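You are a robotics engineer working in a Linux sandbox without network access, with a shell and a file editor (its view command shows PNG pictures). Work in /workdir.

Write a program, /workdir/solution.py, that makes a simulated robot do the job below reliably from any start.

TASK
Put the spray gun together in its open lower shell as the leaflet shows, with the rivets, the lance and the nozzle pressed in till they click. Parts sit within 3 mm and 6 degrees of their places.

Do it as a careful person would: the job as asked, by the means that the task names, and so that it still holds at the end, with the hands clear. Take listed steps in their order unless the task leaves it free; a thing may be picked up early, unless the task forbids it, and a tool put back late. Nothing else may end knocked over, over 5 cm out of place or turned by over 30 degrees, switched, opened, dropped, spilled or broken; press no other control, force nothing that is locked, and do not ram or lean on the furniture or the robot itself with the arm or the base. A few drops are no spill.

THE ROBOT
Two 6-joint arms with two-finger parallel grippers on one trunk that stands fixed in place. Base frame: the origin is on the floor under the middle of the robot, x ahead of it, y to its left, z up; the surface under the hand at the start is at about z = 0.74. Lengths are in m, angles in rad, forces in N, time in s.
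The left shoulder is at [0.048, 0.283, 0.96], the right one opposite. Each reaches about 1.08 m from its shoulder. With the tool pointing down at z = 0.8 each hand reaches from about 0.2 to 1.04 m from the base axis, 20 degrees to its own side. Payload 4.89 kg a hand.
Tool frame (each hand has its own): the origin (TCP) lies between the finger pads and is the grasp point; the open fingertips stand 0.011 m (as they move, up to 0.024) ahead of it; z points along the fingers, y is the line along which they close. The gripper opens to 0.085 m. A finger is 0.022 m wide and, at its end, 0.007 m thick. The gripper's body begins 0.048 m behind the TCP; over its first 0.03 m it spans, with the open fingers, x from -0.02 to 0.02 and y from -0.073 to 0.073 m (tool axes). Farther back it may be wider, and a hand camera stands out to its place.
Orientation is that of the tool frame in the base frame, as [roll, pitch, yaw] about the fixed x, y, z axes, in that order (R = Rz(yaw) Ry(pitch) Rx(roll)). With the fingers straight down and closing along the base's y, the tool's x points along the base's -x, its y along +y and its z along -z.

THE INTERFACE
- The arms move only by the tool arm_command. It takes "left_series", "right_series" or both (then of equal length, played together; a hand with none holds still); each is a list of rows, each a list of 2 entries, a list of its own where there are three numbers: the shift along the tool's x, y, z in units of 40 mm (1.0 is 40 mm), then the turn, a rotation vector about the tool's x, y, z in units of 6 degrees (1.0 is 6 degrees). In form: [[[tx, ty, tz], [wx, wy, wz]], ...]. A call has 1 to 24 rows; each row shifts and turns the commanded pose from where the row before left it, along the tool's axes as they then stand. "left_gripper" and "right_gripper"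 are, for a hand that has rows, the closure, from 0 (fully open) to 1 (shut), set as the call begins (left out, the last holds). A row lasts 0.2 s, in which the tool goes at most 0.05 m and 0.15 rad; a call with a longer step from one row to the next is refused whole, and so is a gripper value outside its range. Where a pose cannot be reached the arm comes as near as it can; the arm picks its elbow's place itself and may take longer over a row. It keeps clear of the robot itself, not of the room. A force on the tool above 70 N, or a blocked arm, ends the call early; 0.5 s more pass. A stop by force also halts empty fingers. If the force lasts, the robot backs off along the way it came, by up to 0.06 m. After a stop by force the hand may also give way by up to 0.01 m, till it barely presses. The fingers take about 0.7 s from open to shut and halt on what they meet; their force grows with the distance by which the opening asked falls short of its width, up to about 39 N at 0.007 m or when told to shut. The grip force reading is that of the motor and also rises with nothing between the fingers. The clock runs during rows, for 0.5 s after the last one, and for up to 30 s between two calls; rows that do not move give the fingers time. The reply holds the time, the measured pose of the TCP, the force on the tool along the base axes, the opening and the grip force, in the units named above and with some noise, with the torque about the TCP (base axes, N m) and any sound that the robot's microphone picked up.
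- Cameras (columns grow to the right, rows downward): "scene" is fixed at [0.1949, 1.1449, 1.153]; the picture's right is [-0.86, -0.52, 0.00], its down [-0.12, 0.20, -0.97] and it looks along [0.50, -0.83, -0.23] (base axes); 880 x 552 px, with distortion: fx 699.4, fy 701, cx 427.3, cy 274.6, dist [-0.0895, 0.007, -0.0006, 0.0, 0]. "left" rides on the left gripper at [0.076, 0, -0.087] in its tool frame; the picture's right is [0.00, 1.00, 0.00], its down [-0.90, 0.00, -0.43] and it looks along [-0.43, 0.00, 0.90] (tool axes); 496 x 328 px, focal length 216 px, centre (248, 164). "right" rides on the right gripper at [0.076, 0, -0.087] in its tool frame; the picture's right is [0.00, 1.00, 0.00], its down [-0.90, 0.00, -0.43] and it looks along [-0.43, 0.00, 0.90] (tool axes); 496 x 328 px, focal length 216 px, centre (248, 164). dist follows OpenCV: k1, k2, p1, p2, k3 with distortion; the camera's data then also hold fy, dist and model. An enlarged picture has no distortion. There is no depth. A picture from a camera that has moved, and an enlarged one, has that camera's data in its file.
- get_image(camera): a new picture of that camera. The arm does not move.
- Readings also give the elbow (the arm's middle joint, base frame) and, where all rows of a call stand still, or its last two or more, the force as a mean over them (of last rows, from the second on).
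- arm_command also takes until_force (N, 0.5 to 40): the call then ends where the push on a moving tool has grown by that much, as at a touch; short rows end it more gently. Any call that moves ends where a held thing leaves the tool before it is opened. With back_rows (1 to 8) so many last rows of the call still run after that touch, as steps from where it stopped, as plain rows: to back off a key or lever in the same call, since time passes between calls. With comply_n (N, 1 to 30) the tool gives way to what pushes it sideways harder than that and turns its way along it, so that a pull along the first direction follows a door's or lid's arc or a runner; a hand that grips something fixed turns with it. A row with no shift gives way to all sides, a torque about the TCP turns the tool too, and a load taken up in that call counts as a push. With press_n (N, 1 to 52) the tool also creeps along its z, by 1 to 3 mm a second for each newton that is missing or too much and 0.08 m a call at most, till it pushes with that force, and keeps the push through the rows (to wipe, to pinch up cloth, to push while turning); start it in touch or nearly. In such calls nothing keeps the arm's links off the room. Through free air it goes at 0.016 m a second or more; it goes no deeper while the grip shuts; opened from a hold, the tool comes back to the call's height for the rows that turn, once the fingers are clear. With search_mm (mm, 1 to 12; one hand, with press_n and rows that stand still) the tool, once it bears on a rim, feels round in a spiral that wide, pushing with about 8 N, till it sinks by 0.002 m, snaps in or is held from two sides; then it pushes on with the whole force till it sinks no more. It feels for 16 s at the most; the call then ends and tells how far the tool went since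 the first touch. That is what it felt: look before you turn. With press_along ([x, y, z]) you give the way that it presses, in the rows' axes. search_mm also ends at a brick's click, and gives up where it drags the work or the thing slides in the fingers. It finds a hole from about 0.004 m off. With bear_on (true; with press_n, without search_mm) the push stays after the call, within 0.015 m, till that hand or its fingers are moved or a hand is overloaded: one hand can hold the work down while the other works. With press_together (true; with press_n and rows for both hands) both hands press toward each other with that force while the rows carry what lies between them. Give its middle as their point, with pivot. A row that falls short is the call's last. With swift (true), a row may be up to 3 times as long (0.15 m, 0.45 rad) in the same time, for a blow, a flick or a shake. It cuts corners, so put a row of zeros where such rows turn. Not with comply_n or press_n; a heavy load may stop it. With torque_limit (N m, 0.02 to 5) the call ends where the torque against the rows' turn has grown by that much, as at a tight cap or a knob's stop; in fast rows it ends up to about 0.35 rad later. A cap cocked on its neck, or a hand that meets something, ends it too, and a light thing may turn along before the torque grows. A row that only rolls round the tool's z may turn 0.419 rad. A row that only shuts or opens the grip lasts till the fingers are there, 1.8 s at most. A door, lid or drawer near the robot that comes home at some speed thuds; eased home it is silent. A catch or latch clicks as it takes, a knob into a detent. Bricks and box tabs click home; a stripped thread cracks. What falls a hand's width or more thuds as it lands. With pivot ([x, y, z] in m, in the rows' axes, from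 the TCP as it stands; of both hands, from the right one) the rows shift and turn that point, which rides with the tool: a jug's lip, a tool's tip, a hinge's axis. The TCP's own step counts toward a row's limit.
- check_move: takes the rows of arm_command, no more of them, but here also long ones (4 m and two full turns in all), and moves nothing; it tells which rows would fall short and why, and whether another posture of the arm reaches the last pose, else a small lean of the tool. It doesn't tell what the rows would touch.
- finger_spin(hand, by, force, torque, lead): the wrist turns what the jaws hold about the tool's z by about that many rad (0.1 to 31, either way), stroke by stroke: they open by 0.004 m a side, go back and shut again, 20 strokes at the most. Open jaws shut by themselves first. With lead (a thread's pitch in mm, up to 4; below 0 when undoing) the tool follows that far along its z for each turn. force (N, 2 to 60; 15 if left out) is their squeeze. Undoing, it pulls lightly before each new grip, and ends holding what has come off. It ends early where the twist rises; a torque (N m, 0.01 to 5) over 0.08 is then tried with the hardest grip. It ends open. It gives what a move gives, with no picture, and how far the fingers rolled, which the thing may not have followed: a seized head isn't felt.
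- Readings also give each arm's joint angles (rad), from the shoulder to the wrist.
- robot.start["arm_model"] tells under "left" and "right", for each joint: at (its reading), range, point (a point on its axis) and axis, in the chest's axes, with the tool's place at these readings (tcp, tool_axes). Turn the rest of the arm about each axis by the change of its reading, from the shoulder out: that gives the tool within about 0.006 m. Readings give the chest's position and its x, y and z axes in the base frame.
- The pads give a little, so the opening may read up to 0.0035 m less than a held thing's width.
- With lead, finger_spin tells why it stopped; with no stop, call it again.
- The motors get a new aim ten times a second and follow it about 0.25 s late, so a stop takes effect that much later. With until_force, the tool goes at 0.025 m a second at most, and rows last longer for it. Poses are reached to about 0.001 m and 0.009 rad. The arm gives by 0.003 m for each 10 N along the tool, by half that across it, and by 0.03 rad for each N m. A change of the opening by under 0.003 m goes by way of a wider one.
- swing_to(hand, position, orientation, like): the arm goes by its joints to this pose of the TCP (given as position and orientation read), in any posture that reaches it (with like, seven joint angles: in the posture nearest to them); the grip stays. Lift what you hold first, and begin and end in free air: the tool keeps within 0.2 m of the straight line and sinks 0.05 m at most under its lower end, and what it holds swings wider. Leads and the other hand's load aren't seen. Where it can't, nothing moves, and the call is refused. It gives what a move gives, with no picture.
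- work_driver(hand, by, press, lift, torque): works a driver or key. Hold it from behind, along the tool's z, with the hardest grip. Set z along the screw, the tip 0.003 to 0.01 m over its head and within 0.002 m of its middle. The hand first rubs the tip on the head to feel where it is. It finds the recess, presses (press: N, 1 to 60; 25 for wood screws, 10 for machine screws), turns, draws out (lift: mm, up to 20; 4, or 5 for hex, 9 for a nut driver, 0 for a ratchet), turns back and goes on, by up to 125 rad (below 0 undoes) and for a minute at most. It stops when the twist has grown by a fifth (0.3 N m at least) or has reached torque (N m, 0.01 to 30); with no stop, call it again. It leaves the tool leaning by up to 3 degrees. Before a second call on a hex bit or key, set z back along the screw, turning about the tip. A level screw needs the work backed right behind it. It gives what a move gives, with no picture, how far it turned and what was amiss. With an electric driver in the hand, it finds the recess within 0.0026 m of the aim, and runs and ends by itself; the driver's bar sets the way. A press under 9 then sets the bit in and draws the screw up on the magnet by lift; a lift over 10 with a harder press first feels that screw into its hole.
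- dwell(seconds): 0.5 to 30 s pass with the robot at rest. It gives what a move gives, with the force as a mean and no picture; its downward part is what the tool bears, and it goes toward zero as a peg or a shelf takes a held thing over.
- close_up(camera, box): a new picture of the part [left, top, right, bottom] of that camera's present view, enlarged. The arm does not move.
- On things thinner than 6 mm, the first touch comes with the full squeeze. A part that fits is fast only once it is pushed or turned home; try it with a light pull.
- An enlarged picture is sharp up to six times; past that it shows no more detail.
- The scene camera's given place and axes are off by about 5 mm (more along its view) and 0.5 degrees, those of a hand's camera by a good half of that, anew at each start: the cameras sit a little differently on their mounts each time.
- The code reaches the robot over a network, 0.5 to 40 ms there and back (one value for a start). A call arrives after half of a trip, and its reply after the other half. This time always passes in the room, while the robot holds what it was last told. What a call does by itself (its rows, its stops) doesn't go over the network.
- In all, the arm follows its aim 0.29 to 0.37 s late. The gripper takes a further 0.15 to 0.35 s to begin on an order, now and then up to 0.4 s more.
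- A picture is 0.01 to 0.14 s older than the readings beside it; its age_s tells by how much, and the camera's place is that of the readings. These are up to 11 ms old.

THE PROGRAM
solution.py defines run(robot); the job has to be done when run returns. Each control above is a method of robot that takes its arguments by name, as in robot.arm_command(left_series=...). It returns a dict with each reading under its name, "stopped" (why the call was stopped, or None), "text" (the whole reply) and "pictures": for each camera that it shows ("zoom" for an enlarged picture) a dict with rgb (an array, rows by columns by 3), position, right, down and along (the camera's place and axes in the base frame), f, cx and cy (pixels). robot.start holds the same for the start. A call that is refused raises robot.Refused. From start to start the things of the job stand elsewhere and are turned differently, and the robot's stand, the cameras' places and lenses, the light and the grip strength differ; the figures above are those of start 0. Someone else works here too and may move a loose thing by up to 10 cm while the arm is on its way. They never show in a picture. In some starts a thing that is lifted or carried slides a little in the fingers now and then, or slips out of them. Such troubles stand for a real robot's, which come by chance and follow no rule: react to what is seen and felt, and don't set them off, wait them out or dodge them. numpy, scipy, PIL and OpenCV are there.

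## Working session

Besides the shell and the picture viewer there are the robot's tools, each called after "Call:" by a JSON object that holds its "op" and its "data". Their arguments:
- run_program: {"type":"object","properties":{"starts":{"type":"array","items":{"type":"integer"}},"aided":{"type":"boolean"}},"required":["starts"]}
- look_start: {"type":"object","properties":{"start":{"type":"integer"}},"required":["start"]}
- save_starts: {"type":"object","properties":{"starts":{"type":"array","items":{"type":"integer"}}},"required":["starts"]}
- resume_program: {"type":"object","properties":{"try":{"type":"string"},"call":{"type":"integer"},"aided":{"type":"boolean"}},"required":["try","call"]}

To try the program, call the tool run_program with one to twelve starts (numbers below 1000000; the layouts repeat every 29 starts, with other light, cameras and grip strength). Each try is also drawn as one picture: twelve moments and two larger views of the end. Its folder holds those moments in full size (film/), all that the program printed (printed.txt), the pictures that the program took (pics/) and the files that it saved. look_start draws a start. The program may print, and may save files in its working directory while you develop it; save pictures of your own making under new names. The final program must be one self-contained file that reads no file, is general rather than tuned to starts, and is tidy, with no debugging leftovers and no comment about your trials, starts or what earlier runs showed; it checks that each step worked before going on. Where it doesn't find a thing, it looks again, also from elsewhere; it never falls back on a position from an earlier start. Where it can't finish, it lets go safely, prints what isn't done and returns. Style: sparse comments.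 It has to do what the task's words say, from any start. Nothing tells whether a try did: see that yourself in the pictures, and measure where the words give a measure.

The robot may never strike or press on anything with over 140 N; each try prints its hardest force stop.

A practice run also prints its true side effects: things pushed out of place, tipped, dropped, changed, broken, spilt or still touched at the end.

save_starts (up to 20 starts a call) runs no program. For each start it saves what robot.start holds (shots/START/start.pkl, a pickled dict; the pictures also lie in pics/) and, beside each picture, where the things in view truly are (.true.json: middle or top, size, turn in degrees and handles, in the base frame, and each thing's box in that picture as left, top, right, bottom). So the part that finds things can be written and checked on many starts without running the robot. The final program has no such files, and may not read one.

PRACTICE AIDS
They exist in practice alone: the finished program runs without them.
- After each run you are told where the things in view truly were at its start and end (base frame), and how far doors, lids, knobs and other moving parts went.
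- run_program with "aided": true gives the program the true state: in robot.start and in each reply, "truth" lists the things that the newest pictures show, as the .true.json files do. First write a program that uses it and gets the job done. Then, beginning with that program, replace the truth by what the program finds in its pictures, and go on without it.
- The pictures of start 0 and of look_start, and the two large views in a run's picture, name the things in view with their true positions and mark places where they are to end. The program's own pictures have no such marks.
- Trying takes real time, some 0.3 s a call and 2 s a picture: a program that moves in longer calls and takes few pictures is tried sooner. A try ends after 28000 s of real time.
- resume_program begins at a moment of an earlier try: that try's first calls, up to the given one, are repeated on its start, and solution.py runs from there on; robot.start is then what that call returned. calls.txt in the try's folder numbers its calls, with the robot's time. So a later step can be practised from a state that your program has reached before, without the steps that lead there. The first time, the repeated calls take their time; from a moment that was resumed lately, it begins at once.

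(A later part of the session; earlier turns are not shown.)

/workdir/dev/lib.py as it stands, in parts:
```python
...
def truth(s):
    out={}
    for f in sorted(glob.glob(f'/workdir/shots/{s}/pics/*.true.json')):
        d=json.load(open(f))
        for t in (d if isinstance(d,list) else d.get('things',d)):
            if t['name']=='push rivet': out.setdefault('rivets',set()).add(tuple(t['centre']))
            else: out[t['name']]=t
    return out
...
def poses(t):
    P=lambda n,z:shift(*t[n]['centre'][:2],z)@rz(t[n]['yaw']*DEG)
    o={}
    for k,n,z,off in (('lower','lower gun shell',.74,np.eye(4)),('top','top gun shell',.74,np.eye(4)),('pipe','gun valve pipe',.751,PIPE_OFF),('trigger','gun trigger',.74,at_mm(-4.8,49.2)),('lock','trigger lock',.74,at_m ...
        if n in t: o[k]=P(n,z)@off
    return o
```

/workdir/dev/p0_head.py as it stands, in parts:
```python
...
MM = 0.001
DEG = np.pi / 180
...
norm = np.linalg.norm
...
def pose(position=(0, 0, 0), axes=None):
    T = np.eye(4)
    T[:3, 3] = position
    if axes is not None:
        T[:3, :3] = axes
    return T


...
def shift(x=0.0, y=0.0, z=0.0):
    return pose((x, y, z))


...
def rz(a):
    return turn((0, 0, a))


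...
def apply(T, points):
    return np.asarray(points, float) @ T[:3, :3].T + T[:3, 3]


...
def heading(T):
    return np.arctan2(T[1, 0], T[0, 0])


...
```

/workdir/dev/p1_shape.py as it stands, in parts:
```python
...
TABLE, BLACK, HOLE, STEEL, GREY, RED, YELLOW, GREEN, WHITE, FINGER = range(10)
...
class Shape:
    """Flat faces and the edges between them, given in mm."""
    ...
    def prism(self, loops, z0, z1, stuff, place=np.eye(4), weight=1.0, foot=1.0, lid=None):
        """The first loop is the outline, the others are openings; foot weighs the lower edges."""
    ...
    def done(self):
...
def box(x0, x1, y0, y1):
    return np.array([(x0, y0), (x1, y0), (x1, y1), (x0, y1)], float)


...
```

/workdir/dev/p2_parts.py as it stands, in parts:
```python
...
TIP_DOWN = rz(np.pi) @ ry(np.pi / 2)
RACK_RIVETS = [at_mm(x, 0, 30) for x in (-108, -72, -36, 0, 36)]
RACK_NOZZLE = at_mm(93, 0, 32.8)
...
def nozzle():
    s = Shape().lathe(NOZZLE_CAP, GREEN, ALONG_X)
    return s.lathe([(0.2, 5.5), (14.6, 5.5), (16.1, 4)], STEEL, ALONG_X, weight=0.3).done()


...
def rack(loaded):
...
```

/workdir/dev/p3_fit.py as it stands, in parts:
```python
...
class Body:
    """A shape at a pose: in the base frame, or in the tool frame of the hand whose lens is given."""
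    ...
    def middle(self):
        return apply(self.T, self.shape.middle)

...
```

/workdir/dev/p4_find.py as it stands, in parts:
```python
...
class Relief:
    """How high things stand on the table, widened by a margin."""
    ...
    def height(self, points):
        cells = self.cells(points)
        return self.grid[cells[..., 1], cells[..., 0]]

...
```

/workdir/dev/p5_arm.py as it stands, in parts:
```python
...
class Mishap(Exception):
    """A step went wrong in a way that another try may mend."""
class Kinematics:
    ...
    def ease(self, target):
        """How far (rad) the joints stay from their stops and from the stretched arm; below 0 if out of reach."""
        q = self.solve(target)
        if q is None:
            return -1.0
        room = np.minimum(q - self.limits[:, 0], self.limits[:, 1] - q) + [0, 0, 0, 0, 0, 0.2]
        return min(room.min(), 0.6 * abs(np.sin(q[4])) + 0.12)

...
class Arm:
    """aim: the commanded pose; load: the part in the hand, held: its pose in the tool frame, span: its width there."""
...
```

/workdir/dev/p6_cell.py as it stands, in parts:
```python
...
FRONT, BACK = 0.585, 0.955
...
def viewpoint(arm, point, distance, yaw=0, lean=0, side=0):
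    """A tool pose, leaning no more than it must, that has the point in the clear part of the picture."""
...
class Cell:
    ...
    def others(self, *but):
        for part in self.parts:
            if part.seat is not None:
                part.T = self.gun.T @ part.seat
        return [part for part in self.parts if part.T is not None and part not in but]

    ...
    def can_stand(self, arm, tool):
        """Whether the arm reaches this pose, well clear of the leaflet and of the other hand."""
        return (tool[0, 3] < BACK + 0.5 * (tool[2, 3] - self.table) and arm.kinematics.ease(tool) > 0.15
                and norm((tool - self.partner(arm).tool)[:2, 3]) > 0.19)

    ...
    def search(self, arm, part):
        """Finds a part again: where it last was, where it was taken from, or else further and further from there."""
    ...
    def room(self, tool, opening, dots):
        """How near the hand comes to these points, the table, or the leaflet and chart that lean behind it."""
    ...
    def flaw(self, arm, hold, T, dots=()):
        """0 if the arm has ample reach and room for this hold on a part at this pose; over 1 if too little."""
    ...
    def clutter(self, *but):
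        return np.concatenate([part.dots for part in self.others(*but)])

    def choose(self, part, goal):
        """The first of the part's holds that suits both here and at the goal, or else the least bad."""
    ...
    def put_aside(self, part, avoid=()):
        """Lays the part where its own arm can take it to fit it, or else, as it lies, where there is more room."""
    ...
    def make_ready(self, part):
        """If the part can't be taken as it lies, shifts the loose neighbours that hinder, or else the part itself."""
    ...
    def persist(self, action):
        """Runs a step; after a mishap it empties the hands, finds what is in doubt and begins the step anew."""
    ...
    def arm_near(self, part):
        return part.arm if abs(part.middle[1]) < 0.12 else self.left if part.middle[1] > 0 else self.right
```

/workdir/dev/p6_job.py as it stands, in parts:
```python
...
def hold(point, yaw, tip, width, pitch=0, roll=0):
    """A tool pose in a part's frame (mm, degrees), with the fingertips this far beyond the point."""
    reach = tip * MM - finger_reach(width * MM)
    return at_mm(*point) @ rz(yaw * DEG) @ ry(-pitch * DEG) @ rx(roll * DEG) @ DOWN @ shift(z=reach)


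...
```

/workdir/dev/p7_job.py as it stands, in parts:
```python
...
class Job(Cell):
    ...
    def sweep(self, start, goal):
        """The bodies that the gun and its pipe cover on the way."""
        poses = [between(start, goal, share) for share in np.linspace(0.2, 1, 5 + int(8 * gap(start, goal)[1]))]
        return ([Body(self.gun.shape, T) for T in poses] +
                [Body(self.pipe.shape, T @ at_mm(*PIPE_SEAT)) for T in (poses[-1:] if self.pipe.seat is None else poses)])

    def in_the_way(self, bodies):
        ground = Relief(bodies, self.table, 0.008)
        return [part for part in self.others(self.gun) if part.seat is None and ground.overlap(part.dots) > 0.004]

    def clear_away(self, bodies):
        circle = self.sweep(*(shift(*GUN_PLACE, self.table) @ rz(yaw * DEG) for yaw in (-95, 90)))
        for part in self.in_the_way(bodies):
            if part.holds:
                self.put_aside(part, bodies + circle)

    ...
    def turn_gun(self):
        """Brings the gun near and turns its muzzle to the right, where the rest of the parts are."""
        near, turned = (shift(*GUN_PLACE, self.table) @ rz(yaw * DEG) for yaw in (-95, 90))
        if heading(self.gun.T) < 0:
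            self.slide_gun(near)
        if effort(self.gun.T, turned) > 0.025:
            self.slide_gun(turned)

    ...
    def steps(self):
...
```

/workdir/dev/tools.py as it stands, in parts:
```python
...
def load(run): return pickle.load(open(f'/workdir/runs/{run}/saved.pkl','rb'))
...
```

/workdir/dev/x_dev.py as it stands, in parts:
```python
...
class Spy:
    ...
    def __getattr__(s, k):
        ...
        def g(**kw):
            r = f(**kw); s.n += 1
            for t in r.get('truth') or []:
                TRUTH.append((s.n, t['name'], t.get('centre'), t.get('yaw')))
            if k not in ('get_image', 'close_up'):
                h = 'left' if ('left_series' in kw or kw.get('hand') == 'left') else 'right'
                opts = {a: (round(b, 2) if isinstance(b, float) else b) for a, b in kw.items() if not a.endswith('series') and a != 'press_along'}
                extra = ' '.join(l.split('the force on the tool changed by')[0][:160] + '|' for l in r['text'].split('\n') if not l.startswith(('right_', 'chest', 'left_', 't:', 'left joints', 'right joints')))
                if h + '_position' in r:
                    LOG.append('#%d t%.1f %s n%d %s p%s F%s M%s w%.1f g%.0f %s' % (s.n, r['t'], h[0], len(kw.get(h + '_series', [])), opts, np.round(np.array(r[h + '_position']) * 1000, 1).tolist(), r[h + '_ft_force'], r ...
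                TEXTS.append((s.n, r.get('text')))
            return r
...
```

```bash
cd /workdir; cat dev/p7_job.py dev/p8_run.py; cat /tmp/plan.py; cat fin.sh mk.sh rs.py
```

```text
# ---------------------------------------------------------------- the job

LEFT_SIDE, MIDDLE, RIGHT_SIDE = (0.74, 0.27), (0.76, 0.05), (0.78, -0.21)
GUN_PLACE = (0.745, 0.05)
BY_BARREL = Hold((-27, 63, 8), 180, 51.5, -3, 15)


class Job(Cell):
    def __init__(self, robot):
        super().__init__(robot)
        gun = self.gun
        self.joints = {
            self.pipe: Joint(gun, at_mm(*PIPE_SEAT), 22, [ball(5, -10, 0, 35), ball(56, -164, 0, 25)],
                             [ball(40, 55, 16, 45), ball(80, -55, 16, 45)]),
            self.lock: Joint(gun, at_mm(*LOCK_SEAT), 27, None, [ball(75, -60, 16, 45)], near=16),
            self.trigger: Joint(gun, at_mm(*TRIGGER_SEAT), 27, None, [ball(0, 50, 16, 50), ball(10, -60, 16, 55)],
                                near=16),
            self.top: Joint(gun, at_mm(0, 0, SHELL_HEIGHT), 17, None, [])}

    def survey_right(self):
        arm = self.right
        self.look_down(arm, RIGHT_SIDE)
        balance(arm.picture())
        self.find(arm, self.top, RIGHT_SIDE, 0.35)
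        self.calibrate(arm, self.top, [(70, 12), (15, 30), (-45, 15), (0, 0)], 3)
        self.table = self.top.T[2, 3]
        self.find(arm, self.rack, RIGHT_SIDE)
        arm.travel(viewpoint(arm, self.rack.middle, 0.24))
        self.measure(arm, self.rack)
        self.rack.shape = rack(False)
        self.nozzle.T = self.rack.T @ RACK_NOZZLE
        for part, place in zip(self.rivets, RACK_RIVETS):
            part.T = pose((self.rack.T @ place)[:3, 3]) @ TIP_DOWN

    def survey_left(self):
        arm = self.left
        self.look_down(arm, MIDDLE)
        balance(arm.picture())
        self.find(arm, self.gun, MIDDLE, 0.35)
        self.calibrate(arm, self.gun, [(20, 15), (-30, 32), (-20, 0), (-85, 15)], 0.2)
        self.gun.T[2, 3] = self.table
        self.find(arm, self.lance, MIDDLE)
        for part in (self.pipe, self.trigger, self.lock):
            self.find(arm, part, LEFT_SIDE)

    # -------- sliding the gun

    def sweep(self, start, goal):
        """The bodies that the gun and its pipe cover on the way."""
        poses = [between(start, goal, share) for share in np.linspace(0.2, 1, 5 + int(8 * gap(start, goal)[1]))]
        return ([Body(self.gun.shape, T) for T in poses] +
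                [Body(self.pipe.shape, T @ at_mm(*PIPE_SEAT)) for T in (poses[-1:] if self.pipe.seat is None else poses)])

    def in_the_way(self, bodies):
        ground = Relief(bodies, self.table, 0.008)
        return [part for part in self.others(self.gun) if part.seat is None and ground.overlap(part.dots) > 0.004]

    def clear_away(self, bodies):
        circle = self.sweep(*(shift(*GUN_PLACE, self.table) @ rz(yaw * DEG) for yaw in (-95, 90)))
        for part in self.in_the_way(bodies):
            if part.holds:
                self.put_aside(part, bodies + circle)

    def slide_gun(self, goal):
        arm, gun = self.left, self.gun
        self.clear_away(self.sweep(gun.T, goal))
        self.take(arm, gun, self.choose(gun, goal))
        start = arm.tool @ arm.held
        arm.reach(*(between(start, goal, k / 20) @ inv(arm.held) for k in range(1, 21)), step=0.008)
        gun.T = goal
        self.release(arm)
        self.measure(arm, gun)

    def bring_gun_near(self):
        """Slides the shell no further than it takes for the arms to reach the seats in it."""
        def within_reach(T, limit):
            return all(any(self.flaw(part.arm, hold, T @ joint.seat) <= limit for hold in part.holds)
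                       for part, joint in self.joints.items() if part.seat is None)

        def cost(T):
            way = self.sweep(start, T)
            far = max(body.dots[:, 0].max() for body in way) > max(self.gun.dots[:, 0].max(), BACK) + 0.003
            return effort(start, T) + far + sum(0.2 if part.holds else 1 for part in self.in_the_way(way))

        start = self.gun.T
        if not within_reach(start, 0.4):
            goals = [shift(x, y, self.table) @ rz(yaw * DEG) for x in np.arange(0.72, 0.9, 0.015)
                     for y in np.arange(-0.01, 0.12, 0.02) for yaw in range(-100, -40, 10)]
            goals = filter(lambda T: within_reach(T, 0), sorted(goals, key=lambda T: effort(start, T)))
            self.slide_gun(min(islice(goals, 40), key=cost))

    def turn_gun(self):
        """Brings the gun near and turns its muzzle to the right, where the rest of the parts are."""
        near, turned = (shift(*GUN_PLACE, self.table) @ rz(yaw * DEG) for yaw in (-95, 90))
        if heading(self.gun.T) < 0:
            self.slide_gun(near)
        if effort(self.gun.T, turned) > 0.025:
            self.slide_gun(turned)

    def lift_gun_off(self, part):
        """Frees a part that the fingers can't get at in the guard or close beside the gun."""
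        arm, gun, dots = self.left, self.gun, self.clutter(self.gun)
        self.take(arm, gun, min([BY_BARREL, *gun.holds], key=lambda hold: self.flaw(arm, hold, gun.T, dots)))
        away, lifted = shift(y=part.middle[1] + 0.17 - gun.T[1, 3]), above(arm.aim, 0.04)
        part.doubtful = True
        arm.reach(lifted, away @ lifted, step=0.008)
        self.let_go()
        gun.T = away @ gun.taken_from
        self.measure(arm, gun)
        self.search(part.arm, part)

    # -------- the steps

    def lay_in(self, part, joint):
        arm = part.arm
        if not self.lies_in(part, joint.seat):
            self.make_ready(part)
            self.take(arm, part, self.choose(part, self.gun.T @ joint.seat))
            self.insert(arm, joint)
            self.release(arm)
            self.check_seat(arm, part, joint.seat)
        part.seat = inv(self.gun.T) @ part.T

    def fit_inside(self, part):
        self.bring_gun_near()
        self.lay_in(part, self.joints[part])

    def fit_top(self):
        arm, gun, top = self.right, self.gun, self.top
        self.bring_gun_near()
        arm.travel(gun.T @ self.choose(top, gun.T).T @ shift(z=-0.1), opening=0.085)
        if top.taken_from is None:
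            self.measure(arm, gun)
        self.lay_in(top, self.joints[top])
        self.parts.remove(top)
        gun.name, gun.shape = 'gun', top_shell(2 * SHELL_HEIGHT)

    def fit_rivet(self, rivet, hole):
        arm = self.right
        by_gun = rivet.middle[2] < self.table + 0.018 and norm(rivet.middle - self.gun.middle) < 0.15
        if by_gun and (len(rivet.failed) > 2 or not self.ways_to_grip(rivet)):
            self.lift_gun_off(rivet)
        self.turn_gun()
        seat = at_mm(*hole, 2 * SHELL_HEIGHT) @ rz(-heading(self.gun.T)) @ TIP_DOWN
        self.snaps = 0
        self.lay_in(rivet, Joint(self.gun, above(seat, 0.002), 28, [ball(10, 0, 0, 18)],
                                 [ball(*hole, 32, 12), ball(*hole, 32, 70)], key=(26, 0, 0), near=17))
        home = pose(apply(self.gun.T @ seat, (-5.9 * MM, 0, 0))) @ DOWN @ shift(z=-finger_reach(0))
        arm.travel(above(home, 0.035), opening=0)
        arm.reach(above(home, 0.012), step=0.008)
        for force in (12, 25):
            arm.move(above(home, -0.004 - force * 0.0005), step=0.002, until_force=force)
            proud = arm.tool[2, 3] - home[2, 3]
            note('pressed', round(proud * 1000, 1), self.snaps)
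            if self.snaps:
                break
        arm.move(above(home, 0.02), step=0.005)
        arm.reach(above(home, 0.06), opening=0.085)
        if abs(proud) > (3 if self.snaps else 1.7) * MM:
            rivet.seat, rivet.doubtful, self.gun.doubtful = None, True, True
            raise Mishap(f'{rivet.name} did not click')
        rivet.seat = seat

    def plug_in(self, part, behind, mouth, shoulder):
        """While the left hand holds the gun, pushes a part into the coupler whose mouth is at this x of the part
        behind it, and tries it with a pull."""
        arm, gun, seat = self.right, self.gun, behind.seat @ at_mm(mouth - shoulder, 0)
        if self.lies_in(part, seat):
            part.seat = inv(gun.T) @ part.T
            return
        if not self.left.load:
            if part is self.lance:
                self.turn_gun()
            if part.middle[1] > gun.middle[1] - 0.17:
                self.put_aside(part, [Body(Shape().prism([box(-400, 400, -170, 400)], 0, 30, TABLE).done(), pose(gun.T[:3, 3]))])
            self.make_ready(part)
            self.take(self.left, gun, BY_BARREL)
        socket = Part('coupler', coupler(0).done(), spots=[(12, 0, 0, 18)])
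        socket.T, tip = gun.T @ behind.seat @ at_mm(mouth, 0), shoulder + PLUG_LENGTH
        joint = Joint(socket, at_mm(-shoulder, 0), PLUG_LENGTH + 5, [ball(tip - 12, 0, 0, 18), ball(max(tip - 65, -5), 0, 0, 25)],
                      key=(tip, 0, 0), near=5, way=(1, 0, 0), behind=behind)
        self.take(arm, part, part.holds[0])
        self.snaps = 0
        self.insert(arm, joint)
        home, inward = socket.T @ joint.seat @ inv(arm.held), socket.T[:3, 0]
        for depth in (0.005, 0.009, 0.014, 0.02):
            if not self.snaps:
                arm.move(shift(*inward * depth) @ home, step=0.002, until_force=20, rest=1)
        arm.move(home, step=0.003, rest=2)
        fast = arm.move(shift(*inward * -0.025) @ home, step=0.002, until_force=4 if self.snaps else 10)
        note('pulled', fast is not None, self.snaps, tw(inv(socket.T @ joint.seat) @ part.T))
        if not fast:
            raise Mishap(f'the {part.name} did not click')
        self.release(arm)
        self.measure(arm, part, NUDGED)
        part.seat = inv(gun.T) @ part.T
        note('seat', fmt(part.seat))

    def straighten_trigger(self):
        """The trigger swings as the gun is handled: pinches it back to the middle of its play."""
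        arm, gun, seat = self.left, self.gun, self.joints[self.trigger].seat
        grasp = seat @ Hold((10.3, -74, 9), -82.6, 10.6, 0).T
        self.let_go()
        for _ in range(4):
            arm.travel(gun.T @ grasp @ shift(z=-0.085), opening=0.085)
            self.measure(arm, gun)
            self.measure(arm, self.trigger, SEATED)
            note('trigger', fmt(inv(gun.T) @ self.trigger.T))
            self.trigger.seat = inv(gun.T) @ self.trigger.T
            if abs(heading(self.trigger.seat)) < 0.8 * DEG:
                return
            target = gun.T @ grasp
            arm.move(target @ shift(z=-0.03), step=0.02, opening=0.032, rest=3)
            if not arm.move(target, step=0.005, until_force=5, rest=3):
                arm.settle(target)
                arm.grip(0.009)
            self.release(arm)
            self.trigger.seat = seat

    def steps(self):
        return [('finding the top shell and the rack', self.survey_right),
                ('finding the other parts', self.survey_left),
                *((f'fitting the {part.name}', partial(self.fit_inside, part)) for part in (self.pipe, self.lock, self.trigger)),
                ('fitting the top shell', self.fit_top),
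                *((f'pressing in {part.name}', partial(self.fit_rivet, part, hole)) for part, hole in zip(self.rivets, HOLES)),
                ('plugging in the lance', partial(self.plug_in, self.lance, self.pipe, PIPE_MOUTH, LANCE_SHOULDER)),
                ('plugging in the nozzle', partial(self.plug_in, self.nozzle, self.lance, LANCE_MOUTH, NOZZLE_SHOULDER)),
                ('setting the trigger straight', self.straighten_trigger)]

    def withdraw(self):
        """Empties the hands and parks the arms."""
        for _ in range(2):
            with suppress(Mishap, self.robot.Refused):
                self.let_go()
        for arm in (self.right, self.left):
            with suppress(Mishap, self.robot.Refused):
                arm.travel(arm.park, opening=0.085)


def run(robot):
    job = Job(robot)
    steps = job.steps()
    try:
        while steps:
            job.persist(steps[0][1])
            steps.pop(0)
        print('The spray gun is put together.')
    except Exception as trouble:
        print(f'Stopped, since {trouble}. Not done: {", ".join(name for name, _ in steps)}.')
    job.withdraw()
import sys,pickle,time
exec(open('/workdir/dev/lib.py').read())
for f in ('p5_arm','p6_cell','p7_job'): exec(compile(open(f'/workdir/dev/{f}.py').read(),f,'exec'))
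def note(*a):
    if a[0] in ('aside','no place aside'): print('   ',*a[:4])
def fmt(T): return '[%.0f %.0f %.0f yaw %.0f]'%(*(T[:3,3]*1000),heading(T)/DEG)
class Rb:
    Refused=Exception
class Sim(Job):
    def take(s,arm,part,hold): arm.load=part
    def set_down(s,arm,place): arm.load=None
    def measure(s,*a): pass
    def slide_gun(s,goal):
        way=s.sweep(s.gun.T,goal); s.clear_away(way)
        h=s.choose(s.gun,goal); print('    slide',fmt(s.gun.T),'->',fmt(goal),'flaws %.2f %.2f'%(s.flaw(s.left,h,s.gun.T,s.clutter(s.gun)),s.flaw(s.left,h,goal)),[p.name for p in s.in_the_way(way)]); s.gun.T=goal
def make(k):
    r=Rb(); r.start=pickle.load(open(f'/workdir/shots/{k}/start.pkl','rb')); c=Sim(r); P=poses(truth(k))
    for p,n in ((c.gun,'lower'),(c.top,'top'),(c.pipe,'pipe'),(c.trigger,'trigger'),(c.lock,'lock'),(c.lance,'lance')): p.T=P.get(n)
    c.rack.T=shift(.93,-.245,.74)@rz(-90*DEG); c.rack.shape=rack(False); c.nozzle.T=c.rack.T@RACK_NOZZLE
    for part, place in zip(c.rivets, RACK_RIVETS): part.T = pose((c.rack.T @ place)[:3, 3]) @ TIP_DOWN
    return c
def one(k):
    c=make(k); t0=time.time(); print('start',k); out=[]
    for p in (c.pipe,c.lock,c.trigger,c.top):
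        if p.T is None: continue
        c.bring_gun_near(); c.make_ready(p); g=c.gun.T@c.joints[p].seat; h=c.choose(p,g)
        out.append('%s %d %.2f %.2f'%(p.name[-4:],p.holds.index(h),c.flaw(p.arm,h,p.T,c.clutter(p)),c.flaw(p.arm,h,g))); p.seat=c.joints[p].seat
    c.parts.remove(c.top); c.gun.shape=top_shell(32)
    c.turn_gun(); print('   ',' | '.join(out),'lance',fmt(c.lance.T),'t %.0f'%(time.time()-t0))
if __name__=='__main__':
    for k in sys.argv[1:]: one(int(k))
#!/bin/bash
# the clean build: no notes, no development code
cd /workdir/dev; cat p0_head.py p1_shape.py p2_parts.py p3_fit.py p4_find.py p5_arm.py p6_cell.py p7_job.py p8_run.py | grep -v '^ *note(' > ../solution.py
python3 -m py_compile ../solution.py && ! grep -n 'note(\|fmt(\|tw(' ../solution.py; wc -l ../solution.py
#!/bin/bash
cd /workdir/dev; cat p0_head.py p1_shape.py p2_parts.py p3_fit.py p4_find.py p5_arm.py p6_cell.py p7_job.py "$@" > ../solution.py; python3 -m py_compile ../solution.py
#!/usr/bin/env python3
# rs.py RUN:CHECKPOINT:first:last[:drops] ... : a build that resumes from whichever checkpoint it is started at
import sys, pickle, glob, os
import numpy as np
def plain(x):
    if isinstance(x, np.ndarray): return 'np.array(%r, %r)' % (x.tolist(), str(x.dtype))
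    if isinstance(x, dict): return '{' + ', '.join('%r: %s' % (k, plain(v)) for k, v in x.items()) + '}'
    if isinstance(x, (tuple, list)): return '[' + ', '.join(plain(v) for v in x) + ']'
    if isinstance(x, np.generic): return repr(x.item())
    return repr(x)
cases = []
for arg in sys.argv[1:]:
    run, name, first, last, *drops = arg.split(':')
    folder = glob.glob(f'/workdir/runs/{run}*/views.pkl')[0][:-9]
    d = pickle.load(open(folder + 'views.pkl', 'rb'))
    st = d['states'][name]
    t = [float(l.split()[1]) for l in open(folder + 'calls.txt') if l.split()[0] == str(st['n'])][0]
    drops = {k.replace('_', ' '): float(v) for k, v in (e.split('=') for e in drops[0].split(','))} if drops else {}
    cases.append(f'({t}, {drops}, {plain(st)}, {first}, {last}, {name.startswith("m")})')
    print('resume', folder.split('/')[-2], st['n'], t)
open('/workdir/dev/e_res.py', 'w').write(f'''

def run(robot):
    cases = [{", ".join(cases)}]
    t, drops, *rest = min(cases, key=lambda case: abs(case[0] - robot.start['t']))
    DROPS.update(drops)
    dev_run(robot, *rest)
''')
os.system('/workdir/mk.sh x_dev.py x_drop.py e_res.py')
```

```bash
cd /workdir; cat dev/p5_arm.py; cat dev/st.py; cat lo.sh; nproc
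```

```text
# ---------------------------------------------------------------- arms

STILL = np.zeros(6)
DOWN = ry(np.pi)


class Trouble(Exception):
    """The job can't go on."""


class Mishap(Exception):
    """A step went wrong in a way that another try may mend."""


class Kinematics:
    def __init__(self, start, name):
        model = start['arm_model'][name]
        chest = pose(start['chest position'], np.transpose(start['chest axes']))
        self.real = np.flatnonzero(norm(model['axis'], axis=1) > 0.5)
        self.rest, self.limits = np.array(model['at'])[self.real], np.array(model['range'])[self.real]
        self.points = apply(chest, model['point'])[self.real]
        self.axes = unit(model['axis'])[self.real] @ chest[:3, :3].T
        self.tool = chest @ pose(model['tcp'], np.transpose(model['tool_axes']))

    def forward(self, q):
        T, axes, points = np.eye(4), [], []
        for axis, point, angle in zip(self.axes, self.points, q - self.rest):
            axes.append(T[:3, :3] @ axis)
            points.append(apply(T, point))
            R = cv2.Rodrigues(axis * angle)[0]
            T = T @ pose(point - R @ point, R)
        T = T @ self.tool
        return T, np.c_[np.cross(axes, T[:3, 3] - np.array(points)), axes].T

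    def solve(self, target):
        """The joint angles for this pose with the elbow up and the wrist as at rest, or None."""
        q = self.rest.copy()
        for _ in range(30):
            T, J = self.forward(q)
            error = np.r_[target[:3, 3] - T[:3, 3], cv2.Rodrigues(target[:3, :3] @ T[:3, :3].T)[0].ravel()]
            if norm(error) < 1e-3:
                q[5] = wrap(q[5])
                return q
            step = J.T @ np.linalg.solve(J @ J.T + 1e-4 * np.eye(6), error)
            q += step * min(1, 0.6 / abs(step).max())
            q[2] = max(q[2], 0.1)
        return None

    def ease(self, target):
        """How far (rad) the joints stay from their stops and from the stretched arm; below 0 if out of reach."""
        q = self.solve(target)
        if q is None:
            return -1.0
        room = np.minimum(q - self.limits[:, 0], self.limits[:, 1] - q) + [0, 0, 0, 0, 0, 0.2]
        return min(room.min(), 0.6 * abs(np.sin(q[4])) + 0.12)

    def route(self, start, end):
        """Poses along the straight way that turn the wrist the way round that its stops allow."""
        a, b = self.solve(start), self.solve(end)
        if a is None or b is None or abs(a[5] - b[5]) < 2:
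            return [end]
        return [pose((start + k * (end - start))[:3, 3], self.forward(a + k * (b - a))[0][:3, :3])
                for k in (1 / 3, 2 / 3)] + [end]


class Arm:
    """aim: the commanded pose; load: the part in the hand, held: its pose in the tool frame, span: its width there."""

    def __init__(self, cell, name, park):
        self.cell, self.name, self.park = cell, name, pose(park) @ DOWN
        self.kinematics = Kinematics(cell.robot.start, name)
        self.lens = Lens()
        self.aim = self.tool
        self.load = self.held = self.span = None

    def reading(self, key):
        return np.array(self.cell.latest[f'{self.name}_{key}'])

    @property
    def tool(self):
        return pose(self.reading('position'), Rotation.from_euler('xyz', self.reading('orientation')).as_matrix())

    @property
    def opening(self):
        return float(self.reading('grip_width'))

    def command(self, twists, opening=None, **options):
        """One call; keeps track of the commanded pose and returns why it stopped early, or None."""
        options[f'{self.name}_series'] = [[list(x[:3] / 0.04), list(x[3:] / (6 * DEG))] for x in twists]
        if opening is not None:
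            options[f'{self.name}_gripper'] = closure_for(opening)
        reply = self.cell.latest = self.cell.robot.arm_command(**options)
        self.cell.snaps += 'snap' in str(reply.get('heard'))
        for x in twists:
            self.aim = self.aim @ from_twist(x)
        short = reply['stopped'] or ('out of reach' if 'out of reach' in reply['text'] else None)
        if short:
            self.aim = self.tool
        if self.load:
            part = self.load
            part.T = self.tool @ self.held
            if self.opening < self.span - 0.004:
                self.load, self.span = part if self.opening > 0.002 else None, self.opening
                raise Mishap(f'the {part.name} slipped')
        return short

    def move(self, *path, step=0.04, rest=0, **options):
        """Runs through these poses; returns why it stopped early, or None."""
        stops = waypoints([self.aim, *path], step)
        twists = [to_twist(inv(a) @ b) for a, b in zip(stops, stops[1:])] + [STILL] * rest
        for i in range(0, len(twists), 24):
            stopped = self.command(twists[i:i + 24], **options)
            if stopped:
                return stopped
        return None

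    def reach(self, *path, **options):
        """Runs through these poses and makes sure that it came to rest at the last."""
        stopped = self.move(*path, rest=4, **options)
        if not stopped and gap(self.tool, path[-1])[0] > 0.006:
            stopped = self.move(rest=4)
        miss, twist = gap(self.tool, path[-1])
        if stopped or miss > 0.012 or twist > 4 * DEG:
            raise Mishap(f'the {self.name} hand did not arrive')

    def travel(self, target, opening=None):
        """Goes to a pose by way of a height that clears what lies on the table."""
        if target is not self.park:
            self.cell.make_way(self)
        start, end = self.aim, target
        if norm((start - end)[:2, 3]) > 0.03:
            start, end = (above(T, max(self.cell.table + 0.105 - T[2, 3], 0)) for T in (start, end))
        self.reach(start, *self.kinematics.route(start, end), target, step=0.045, opening=opening)

    def settle(self, target, within=0.4 * MM, point=(0, 0, 0), tries=6):
        """Corrects the pose till this point of the tool is where the target puts it."""
        for _ in range(tries):
            miss = norm(apply(self.tool, point) - apply(target, point))
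            if miss < within and gap(self.tool, target)[1] < 0.5 * DEG:
                break
            self.move(between(self.tool, target, 0.8) @ inv(self.tool) @ self.aim, step=0.005, rest=3)

    def grip(self, opening):
        self.load = None
        self.command([STILL] * 7, opening)

    def picture(self, points=None):
        """A whole view, or an enlarged one round these points."""
        robot = self.cell.robot
        if points is None:
            picture = robot.get_image(camera=self.name)['pictures'][self.name]
        else:
            seen = apply(inv(self.tool @ self.lens.mount), points)
            size = np.array([WIDTH, HEIGHT])
            pixels = np.clip(size / 2 + FOCAL * seen[:, :2] / np.maximum(seen[:, 2:], 0.02), 0, size)
            half = size / 2 * np.clip((np.ptp(pixels, axis=0) * 1.1 / size).max() + 0.03, 1 / 6, 1)
            middle = np.clip((pixels.min(0) + pixels.max(0)) / 2, half, size - half)
            window = [float(v) for v in (*(middle - half), *(middle + half))]
            picture = robot.close_up(camera=self.name, box=window)['pictures']['zoom']
        axes = frame((0, 0, 0), picture['along'], picture['right'])[:3, :3] @ CAMERA[:3, :3].T
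        return View(picture, pose(self.reading('position'), axes), self.opening, self.lens)


def closure_for(opening):
    return float(np.interp(opening, [0, 0.0083, 0.0173, 0.034, 0.059, 0.085], [1, 0.9, 0.8, 0.6, 0.3, 0]))


def waypoints(path, step):
    """Poses no more than a step apart through these."""
    stops = path[:1]
    for here, target in zip(path, path[1:]):
        length, angle = gap(here, target)
        count = int(max(length / step, angle / min(0.14, 8 * step)) + 0.999)
        stops += [between(here, target, (k + 1) / count) for k in range(count)]
    return stops
import sys,re,glob
for f in sorted(sum((glob.glob(f'/workdir/runs/{r}*/log.txt') for r in sys.argv[1:]),[])):
    L=open(f).read().split('\n')
    low=[]
    groups=[]
    for l in L:
        if l.startswith('   sight') and groups and groups[-1][0].startswith('   sight') and len(groups[-1])<3: groups[-1].append(l)
        else: groups.append([l])
    sc=lambda l:sum(float(x) for x in re.search(r'\[([\d. ]+)\]',l)[1].split())
    for g in groups:
        l=g[0] if len(g)==1 else max(enumerate(g),key=lambda e:sc(e[1])-0.04*e[0])[1]
        if l is not g[0]: pass
        m=re.match(r'   (sight|seated) (.*?) \[([\d. ]+)\] (.*)',l)
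        if m:
            s=[float(x) for x in m[3].split()]
            if min(s)<0.55: low.append(f'{m[1]} {m[2]} {s}')
            if m[1]=='sight':
                h=eval(m[4].split('in hand ')[1].split(' host')[0])
                if max(map(abs,h[:3]))>1.8 or max(map(abs,h[3:]))>3: low.append(f'SLID {m[2]} {h}')
        m=re.match(r'   in (.*?) ([-\d.]+) \[',l)
        if m and float(m[2])>(5 if 'rivet' in m[1] else 2.5): low.append(f'{m[1]}@{m[2]}')
        if 'MISHAP' in l or 'TROUBLE' in l or ('aside' in l and 'lance' not in l): low.append(l.strip()[:45])
    F=max(max(abs(float(x)) for x in m.split(',')) for m in re.findall(r'F\[([^\]]*)\]','\n'.join(L)))
    print(f.split('/')[-2],'Fmax',F,'|',' ; '.join(low))
    g=[l for l in L if 'INGUN' in l]
    if g:
        ref={'pipe':(-14.5,-23,16,-124),'trigger':(9.5,-2,14,0),'lock':(55.5,-64,15,0),'lance':(-217.5,62,16,None),'nozzle':(-313.5,62,16,None)}
        bad=[];nr=0
        for e in g[0].split('INGUN ')[1].split(' | '):
            n,p,a=e.split(); p=[float(x) for x in p.split(',')]
            if n=='rivet':
                nr+=1
                if min(max(abs(p[0]-x),abs(p[1]-y),abs(p[2]-22)) for x,y in [(56.1,-7.5),(20.2,79.1),(-38.1,-74.9),(-90.8,76.6),(-69.6,46.7)])>1.6: bad.append(e)
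            elif n=='shell':
                if max(map(abs,p[:2]))>1.1 or p[2] not in (14,24) or a!='0': bad.append(e)
            elif n in ref:
                r=ref[n]
                if max(abs(x-y) for x,y in zip(p,r))>(3.1 if r[3] is None else 1.6) or (r[3]==0 and abs(float(a))>2): bad.append(e)
        (nr!=5 or bad) and print('     rivets',nr,'off:',bad)
    else: print('     no verdict')
#!/bin/bash
# lo.sh RUN PATTERN [after] : compact log from the first line that matches
f=$(ls -d /workdir/runs/$1*/ | head -1)log.txt
grep -A${3:-30} -m1 -- "$2" $f | grep -v "CHECKPOINT" | python3 -c "
import sys,re
for l in sys.stdin:
    l=re.sub(r' M\[[^]]*\]','',l.rstrip())
    l=re.sub(r'(fit [a-z0-9 ]+) \[([^]]{40,})\]',lambda m:m[1]+' max %.2f of %d'%(max(eval('['+m[2]+']')),m[2].count(',')+1),l)
    l=re.sub(r'carry ([a-z0-9 ]+) \[(.*)\]',lambda m:'carry '+m[1]+' lift %d'%max(eval('['+m[2]+']')),l)
    l=l.replace('; the commanded pose is now the measured one','').replace('_gripper','').replace('until_force','uf')
    if '${N:-0}'=='0' or not l.startswith('#') or 'stopped' in l: print(l[:${W:-190}])
"
2
```

```bash
cd /workdir; cp /tmp/plan.py dev/plan.py; cat dev/lib.py | head -60; grep -h "MISHAP" runs/04[4-7]*/log.txt | sed 's/rivet [0-9]/rivet/' | sort | uniq -c | sort -rn | head -20; python3 - <<'E'
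import json
d=json.load(open('/workdir/shots/10/pics/000_scene.true.json')) if False else None
import glob
f=glob.glob('/workdir/shots/10/**/*scene*.true.json',recursive=True)[0]
d=json.load(open(f))
for e in (d if isinstance(d,list) else d.get('things',d)): print(e)
E
```

```text
import sys, pickle
sys.path.insert(0,'/workdir/dev')
import tools as tl
for f in ('p0_head','p1_shape','p2_parts','p3_fit','p4_find'):
    exec(compile(open(f'/workdir/dev/{f}.py').read(), f, 'exec'))
def views6(d,names,lenses):
    out=[]
    for n in names:
        p=d[n]; out.append(View(p, tl.camT(p)@inv(CAMERA), 0.085, lenses[p['hand']])); out[-1].name=n
    return out
def lenses0():
    L={h:Lens() for h in ('left','right')}
    for h in L: L[h].mount=CAMERA@tl.M0[h]
    return L
def overlay(view,bodies,k=2,others=(),g=0.7,reach=1.0,spacing=5,fingers=True):
    im=cv2.resize(tl.gam(view.rgb,g),None,fx=k,fy=k,interpolation=cv2.INTER_CUBIC)
    sc=Scenery(view,list(bodies)+list(others)+([Body(finger_shape(view.opening),np.eye(4),view.lens)] if fingers else []))
    for b in bodies:
        m=Matches(view,b,sc,reach*MM,spacing)
        if not m.count: continue
        px=view.pixels(apply(b.seen_from(view),m.points)); e=m.errors()[0]
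        for p,t,ee,tr in zip(px,m.target,e,m.trust):
            ok=abs(ee)<0.2*MM+0.7*m.pixel and tr>0.2
            cv2.circle(im,tuple(np.int32(((p+.5)*k-.5)*16)),18,(0,255,0) if ok else (255,0,255),-1,cv2.LINE_AA,4)
    return im
FLAT=np.array([20*MM,20*MM,1e-5,1e-5,1e-5,0.3])
FREE=np.array([20*MM]*3+[0.3]*3)
def fmt(T):
    return '%8.2f %8.2f %8.2f  yaw %7.2f tilt %.2f %.2f'%(*(T[:3,3]*1000),heading(T)/DEG,*(T[2,:2]/DEG))
def loadrun(run,mounts=True):
    import glob
    d=pickle.load(open((glob.glob(f"/workdir/runs/{run}/views.pkl")+glob.glob(f"/workdir/runs/{run}*/views.pkl"))[0],'rb')); L={h:Lens() for h in('left','right')}; V={}
    for p in d['views']:
        if mounts: L[p['hand']].mount=p['mount']; L[p['hand']].gains=p['gains']
        v=View(p,p['tool'],p['opening'],L[p['hand']]); v.n=p['n']; v.hand=p['hand']; V[p['n']]=v
    return V,L,d
def tw(T): return np.round(to_twist(T)*np.repeat([1000,1/DEG],3),2).tolist()
LEVEL=np.array([20*MM,20*MM,3*MM,0.001,0.001,0.3])
import json,glob
def truth(s):
    out={}
    for f in sorted(glob.glob(f'/workdir/shots/{s}/pics/*.true.json')):
        d=json.load(open(f))
        for t in (d if isinstance(d,list) else d.get('things',d)):
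            if t['name']=='push rivet': out.setdefault('rivets',set()).add(tuple(t['centre']))
            else: out[t['name']]=t
    return out
PIPE_OFF=inv(shift(.789,.301,.751)@rz(130*DEG))@shift(.8886,.2882,.751)@rz(-64.93*DEG)
def poses(t):
    P=lambda n,z:shift(*t[n]['centre'][:2],z)@rz(t[n]['yaw']*DEG)
    o={}
    for k,n,z,off in (('lower','lower gun shell',.74,np.eye(4)),('top','top gun shell',.74,np.eye(4)),('pipe','gun valve pipe',.751,PIPE_OFF),('trigger','gun trigger',.74,at_mm(-4.8,49.2)),('lock','trigger lock',.74,at_mm(15.3,0)),('lance','short lance',.7515,rz(-105.7*DEG))):
        if n in t: o[k]=P(n,z)@off
    return o
      7    MISHAP the valve pipe cannot be gripped as it lies
      7    MISHAP the right hand did not arrive
      4    MISHAP the lance was not gripped
      3    MISHAP the rivet slipped
      2    MISHAP the valve pipe was not gripped
      2    MISHAP the trigger was not gripped
      1    MISHAP the trigger lock was not gripped
      1    MISHAP the trigger lock slipped
      1    MISHAP the trigger lock does not go in
      1    MISHAP the lower shell was not gripped
      1    MISHAP the lower shell is not where it was
      1    MISHAP the lance slipped
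      1    MISHAP rivet did not click
      1    MISHAP resumed
{'name': 'lower gun shell', 'centre': [0.869, 0.046, 0.754], 'size': [0.213, 0.179, 0.028], 'yaw': -106.0, 'tilt': 0, 'foot_top_z': [0.74, 0.768], 'box': [350, 279, 515, 346]}
{'name': 'gun valve pipe', 'centre': [0.808, 0.35, 0.751], 'size': [0.022, 0.195, 0.247], 'yaw': 99.0, 'tilt': 90, 'foot_top_z': [0.74, 0.762], 'box': [220, 360, 462, 451]}
{'name': 'gun trigger', 'centre': [0.824, 0.202, 0.75], 'size': [0.023, 0.112, 0.02], 'yaw': -89.0, 'tilt': 0, 'foot_top_z': [0.74, 0.76], 'box': [366, 348, 436, 382]}
{'name': 'trigger lock', 'centre': [0.822, 0.295, 0.75], 'size': [0.044, 0.014, 0.02], 'yaw': -100.0, 'tilt': 0, 'foot_top_z': [0.74, 0.76], 'box': [350, 383, 377, 411]}
{'name': 'top gun shell', 'centre': [0.799, -0.24, 0.748], 'size': [0.213, 0.179, 0.016], 'yaw': -92.0, 'tilt': 0, 'foot_top_z': [0.74, 0.756], 'box': [476, 236, 607, 285]}
{'name': 'push rivet', 'centre': [0.93, -0.137, 0.76], 'size': [0.013, 0.013, 0.032], 'yaw': 180.0, 'tilt': 0, 'foot_top_z': [0.744, 0.776], 'box': [453, 251, 460, 260]}
{'name': 'push rivet', 'centre': [0.93, -0.173, 0.76], 'size': [0.013, 0.013, 0.032], 'yaw': 180.0, 'tilt': 0, 'foot_top_z': [0.744, 0.776], 'box': [463, 245, 470, 254]}
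{'name': 'push rivet', 'centre': [0.93, -0.209, 0.76], 'size': [0.013, 0.013, 0.032], 'yaw': 180.0, 'tilt': 0, 'foot_top_z': [0.744, 0.776], 'box': [472, 239, 479, 247]}
{'name': 'push rivet', 'centre': [0.93, -0.245, 0.76], 'size': [0.013, 0.013, 0.032], 'yaw': 180.0, 'tilt': 0, 'foot_top_z': [0.744, 0.776], 'box': [481, 233, 487, 241]}
{'name': 'push rivet', 'centre': [0.93, -0.281, 0.76], 'size': [0.013, 0.013, 0.032], 'yaw': 180.0, 'tilt': 0, 'foot_top_z': [0.744, 0.776], 'box': [489, 227, 495, 235]}
{'name': 'short lance', 'centre': [0.634, -0.057, 0.751], 'size': [0.023, 0.027, 0.191], 'yaw': 21.0, 'tilt': 90, 'foot_top_z': [0.74, 0.763], 'box': [569, 296, 609, 357]}
{'name': 'lance nozzle', 'centre': [0.93, -0.338, 0.773], 'size': [0.022, 0.022, 0.032], 'yaw': -167.0, 'tilt': 90, 'foot_top_z': [0.762, 0.784], 'box': [498, 216, 511, 228]}
{'name': 'green lead', 'centre': [0.701, -0.624, 0.743], 'corners': [[0.653, -0.641, 0.742], [0.765, -0.645, 0.746], [0.765, -0.603, 0.746], [0.65, -0.61, 0.742]], 'top_z': 0.746, 'box': [635, 208, 676, 223]}
{'name': 'red lead', 'centre': [0.697, -0.53, 0.743], 'corners': [[0.647, -0.544, 0.742], [0.761, -0.551, 0.746], [0.761, -0.509, 0.746], [0.649, -0.513, 0.742]], 'top_z': 0.746, 'box': [633, 222, 667, 236]}
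```

```bash
cd /workdir; N=1 W=170 ./lo.sh 047_start126 "STEP\|pipe" 40; ls runs/047_start126*/ ; grep -n "moved\|person\|someone" -i runs/047_start126*/*.txt | head
```

```text
   guesses valve pipe [(0.77, '[887.07 287.39 750.83 yaw -96.00 tilt 0.00 0.00]'), (0.53, '[900.93 434.61 750.83 yaw 84.00 tilt 0.00 0.00]'), (0.5, '[828.89 304.12 750.83
   fit valve pipe [0.69] [887.77 288.01 750.83 yaw -95.81 tilt -0.00 0.00] False
   guesses trigger [(0.8, '[873.25 206.27 739.58 yaw -91.23 tilt 0.00 0.00]'), (0.79, '[778.98 195.62 739.58 yaw 91.23 tilt 0.00 0.00]'), (0.65, '[895.25 208.27 739.58 ya
   fit trigger [0.89, 0.49] [874.06 207.77 739.58 yaw -89.17 tilt -0.00 0.00] False
   guesses trigger lock [(0.8, '[820.77 281.04 739.58 yaw -102.16 tilt 0.00 0.00]'), (0.79, '[825.94 309.18 739.58 yaw 82.70 tilt 0.00 0.00]'), (0.47, '[835.05 302.59 739
   fit trigger lock max 0.89 of 9 [820.58 280.02 739.58 yaw -99.74 tilt -0.00 -0.00] False
   choose lower shell [0.98 0.   0.   0.   0.  ]
   fit lower shell [0.71, 0.71] [869.41 46.13 739.58 yaw -106.53 tilt -0.00 0.00] [-0.13, -0.25, 0.0, 0.0, 0.0, 0.02]
   off [0.12, -0.2, -0.68, -0.18, -0.03, 0.14]
   fit lower shell [0.71, 0.71] [868.58 49.87 739.58 yaw -80.09 tilt -0.00 0.00] [-0.12, -1.43, 0.0, 0.0, 0.0, -0.09]
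   choose valve pipe [0.38 0.   0.  ]
   fit valve pipe [0.83, 0.83] [887.15 288.10 750.83 yaw -95.76 tilt 0.00 -0.00] [-0.02, -0.63, 0.0, -0.0, -0.0, 0.05]
   MISHAP the valve pipe was not gripped
   fit valve pipe max 0.03 of 8 [888.67 282.07 750.83 yaw -95.32 tilt 0.00 -0.00] [5.85, 2.12, 0.0, 0.0, -0.0, 0.44]
   guesses valve pipe [(0.67, '[975.25 285.06 750.83 yaw -92.00 tilt 0.00 0.00]'), (0.51, '[978.75 432.94 750.83 yaw 88.00 tilt 0.00 0.00]'), (0.5, '[990.61 269.00 750.83
   fit valve pipe [0.38, 0.66, 0.6, 0.6] [978.66 284.40 750.83 yaw -91.38 tilt -0.00 -0.00] [-5.51, 91.42, -0.0, 0.0, 0.0, 4.38]
   no place aside valve pipe 0
calls.txt
film
film.png
log.txt
pics
printed.txt
solution.py
views.pkl
```

```bash
cd /workdir; python3 - <<'E'
import re,glob,numpy as np
for f in sorted(glob.glob('runs/0[2-4]*/log.txt')):
    if 'resum' in open(f).read(): continue
    L=[l for l in open(f) if l.startswith('   ')]
    for i,l in enumerate(L):
        m=re.match(r'   MISHAP the (.*?) (was not gripped|is not where it was)',l)
        if m:
            n=m[1]
            prev=[x for x in L[:i] if x.startswith('   fit '+n+' [')]
            good=lambda x:max(eval(re.search(r'\[[^]]*\]',x)[0]) or [0])>0.5
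            prev=[x for x in prev if good(x)]
            nxt=[x for x in L[i:] if x.startswith('   fit '+n+' [') and good(x)]
            if prev and nxt:
                g=lambda x:[float(v) for v in re.search(r'\] \[([-\d.]+) ([-\d.]+) [-\d.]+ yaw ([-\d.]+)',x).groups()]
                a,b=g(prev[-1]),g(nxt[0])
                print(f.split('/')[1],n,np.round(a),np.round(np.subtract(b,a)))
E
```

```text
026_start11 trigger [721. 281. -69.] [ 54. -13.  -2.]
027_start3 rivet 4 [ 930. -246.   -7.] [ -0.  -0. 173.]
027_start6 trigger [847. 287. -72.] [ 94. -11.   7.]
027_start7 rivet 3 [ 930. -209.   96.] [  -0.   -1. -160.]
027_start7 rivet 3 [ 930. -209.  -64.] [ 0. -0. -0.]
028_start13 valve pipe [842. 268. -93.] [ 41. -56.   2.]
028_start14 trigger lock [672. 246. -72.] [32. 42. -3.]
030_start16 trigger lock [829. 400. -91.] [ 68. -61.   3.]
030_start17 valve pipe [ 832.  271. -105.] [ 42. -28.   6.]
039_start21 rivet 2 [820. -70. -90.] [0. 0. 0.]
039_start22 trigger [713. 258. -53.] [59.  4. 27.]
041_start26 rivet 1 [787.  81. 158.] [ 0.  0. -2.]
041_start26 rivet 1 [787.  81. 158.] [-0.  0. -2.]
041_start26 rivet 1 [787.  81. 158.] [ 0. -0. -2.]
041_start26 rivet 1 [787.  81. 156.] [-0.  0.  1.]
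041_start26 rivet 1 [787.  81. 159.] [ 0.  0. -2.]
041_start26 rivet 1 [787.  81. 158.] [-0.  0. -2.]
041_start32 rivet 1 [769.  74.  48.] [  1.  -0. -24.]
041_start32 rivet 1 [770.  74.  25.] [-3. -0. -1.]
041_start32 rivet 4 [658. -81.  68.] [ 0.  0. -2.]
045_start104 trigger lock [ 716.  342. -124.] [-55.   9.  28.]
045_start106 trigger [839. 334. -59.] [-20.  33. -24.]
046_start112 lower shell [876.  41. -96.] [-26.  59.   2.]
046_start118 valve pipe [831. 278. -99.] [-49.  24.   3.]
046_start122 trigger [847. 287. -72.] [84. 10.  0.]
047_start124 lance [ 679. -161.  -45.] [ 11. -82.   1.]
047_start126 valve pipe [887. 288. -96.] [92. -4.  4.]
047_start127 lance [ 620. -188.  -90.] [ -1. -96.  -1.]
047_start128 lance [665.   0. -76.] [ 20. -77.   0.]
047_start129 lance [ 640. -190.  -75.] [ 78. -49.   0.]
```

```bash
cd /workdir; cat > dev/mc.py <<'E'
import sys,pickle,time
exec(open('/workdir/dev/lib.py').read())
for f in ('p5_arm','p6_cell','p7_job'): exec(compile(open(f'/workdir/dev/{f}.py').read(),f,'exec'))
LOG=[]
def note(*a):
    if a[0] in ('aside','no place aside'): LOG.append(' '.join(map(str,a[:4])))
def fmt(T): return '[%.0f %.0f yaw %.0f]'%(*(T[:2,3]*1000),heading(T)/DEG)
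class Rb:
    Refused=Exception
Arm.travel=lambda s,*a,**k:None
class Sim(Job):
    victim=None
    def take(s,arm,part,hold):
        if part is s.victim:
            s.victim=None
            for _ in range(200):
                a=s.rng.uniform(0,2*np.pi); d=s.rng.uniform(.05,.1); m=part.middle*[1,1,0]
                yaw=s.rng.uniform(-30,30)*(1 if part in (s.lock,s.trigger) else 0.3)
                T=shift(*m+[d*np.cos(a),d*np.sin(a),0])@rz(yaw*DEG)@shift(*-m)@part.T
                if s.forced is not None: T=s.forced
                dots=apply(T,part.shape.dots)
                if s.forced is not None or Relief(s.others(part),s.table,0.003).height(dots).max()<s.table+MM and dots[:,0].max()<1.005 and dots[:,0].min()>0.53 and dots[:,1].min()>-0.45:
                    LOG.append(f'moved {part.name} {fmt(part.T)} -> {fmt(T)} xmax {dots[:,0].max():.3f}'); part.T=T
                    mid=part.middle; radius=norm(np.ptp(part.shape.corners,axis=0))/2; a=s.arm_near(part)
                    if not all(s.can_stand(a,viewpoint(a,mid,0.17+0.7*radius,side=side)) for side in (-.06,.06)) or mid[0]>BACK+0.08: LOG.append('!!NOT INSPECTABLE')
                    raise Mishap('moved')
            LOG.append('unmovable')
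        f=s.flaw(arm,hold,part.T,s.clutter(part))
        if f>1: LOG.append(f'!FLAW {part.name} {f:.1f} room {s.room(part.T@hold.T,hold.width+.008,s.clutter(part))*1000:.1f} ease {arm.kinematics.ease(part.T@hold.T):.2f}')
    def set_down(s,arm,place): pass
    def measure(s,*a): pass
    def insert(s,*a): pass
    def release(s,*a): pass
    def let_go(s): pass
    def search(s,arm,part): part.doubtful=False
    def check_seat(s,arm,part,seat): part.T=s.gun.T@seat
    def slide_gun(s,goal):
        way=s.sweep(s.gun.T,goal); s.clear_away(way)
        s.take(s.left,s.gun,s.choose(s.gun,goal))
        left=[p.name for p in s.in_the_way(way)]
        if left: LOG.append(f'!IN THE WAY {left} {fmt(s.gun.T)}->{fmt(goal)}')
        s.gun.T=goal
    def lance_step(s):
        part,gun=s.lance,s.gun
        s.turn_gun()
        if part.middle[1] > gun.middle[1] - 0.17:
            s.put_aside(part, [Body(Shape().prism([box(-400, 400, -170, 400)], 0, 30, TABLE).done(), pose(gun.T[:3, 3]))])
        s.make_ready(part)
        s.take(s.right,part,part.holds[0])
def make(k):
    r=Rb(); r.start=pickle.load(open(f'/workdir/shots/{k}/start.pkl','rb')); c=Sim(r); P=poses(truth(k))
    for p,n in ((c.gun,'lower'),(c.top,'top'),(c.pipe,'pipe'),(c.trigger,'trigger'),(c.lock,'lock'),(c.lance,'lance')): p.T=P.get(n)
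    c.rack.T=shift(.93,-.245,.74)@rz(-90*DEG); c.rack.shape=rack(False); c.nozzle.T=c.rack.T@RACK_NOZZLE
    for part, place in zip(c.rivets, RACK_RIVETS): part.T = pose((c.rack.T @ place)[:3, 3]) @ TIP_DOWN
    c.forced=None
    for arm in (c.left,c.right):
        c.latest=dict(c.latest); c.latest[arm.name+'_position']=list(arm.park[:3,3])
    return c
def one(k,who,seed,forced=None,show=False):
    LOG.clear(); c=make(k); t0=time.time(); c.rng=np.random.default_rng([k,seed,len(who)]); c.victim=getattr(c,who); c.forced=forced
    if any(p.T is None for p in (c.gun,c.top,c.pipe,c.trigger,c.lock,c.lance)): return
    import builtins; pr=builtins.print; builtins.print=lambda *a,**k:None
    try:
        for step in [s for _,s in c.steps()[2:6]]+[c.turn_gun,c.lance_step]: c.persist(step)
    except Trouble as e: LOG.append('!!TROUBLE')
    except ValueError as e: LOG.append('!!ERROR '+str(e))
    builtins.print=pr
    out=[l for i,l in enumerate(LOG) if l not in LOG[:i]]
    print('BAD' if any('!' in l for l in LOG) else 'ok ',k,who,seed,'t%.0f'%(time.time()-t0),' ; '.join(out),flush=True)
    return c
if __name__=='__main__':
    if ':' in sys.argv[1]:
        for a in sys.argv[1:]:
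            k,w,s=a.split(':'); one(int(k),w,int(s))
    else:
      for seed in map(int,sys.argv[2:]):
        for who in sys.argv[1].split(','):
            for k in range(29): one(k,who,seed)
E
cd dev; export OMP_NUM_THREADS=1 OPENBLAS_NUM_THREADS=1; (timeout 560 python3 mc.py pipe,trigger,top 0 > /tmp/mc_a.txt 2>&1 &) ; timeout 560 python3 mc.py lock,gun,lance 0 > /tmp/mc_b.txt 2>&1; sleep 5; wc -l /tmp/mc_?.txt; grep -h -v "^ok" /tmp/mc_?.txt | cut -c1-330
```

```text
   87 /tmp/mc_a.txt
   87 /tmp/mc_b.txt
  174 total
```

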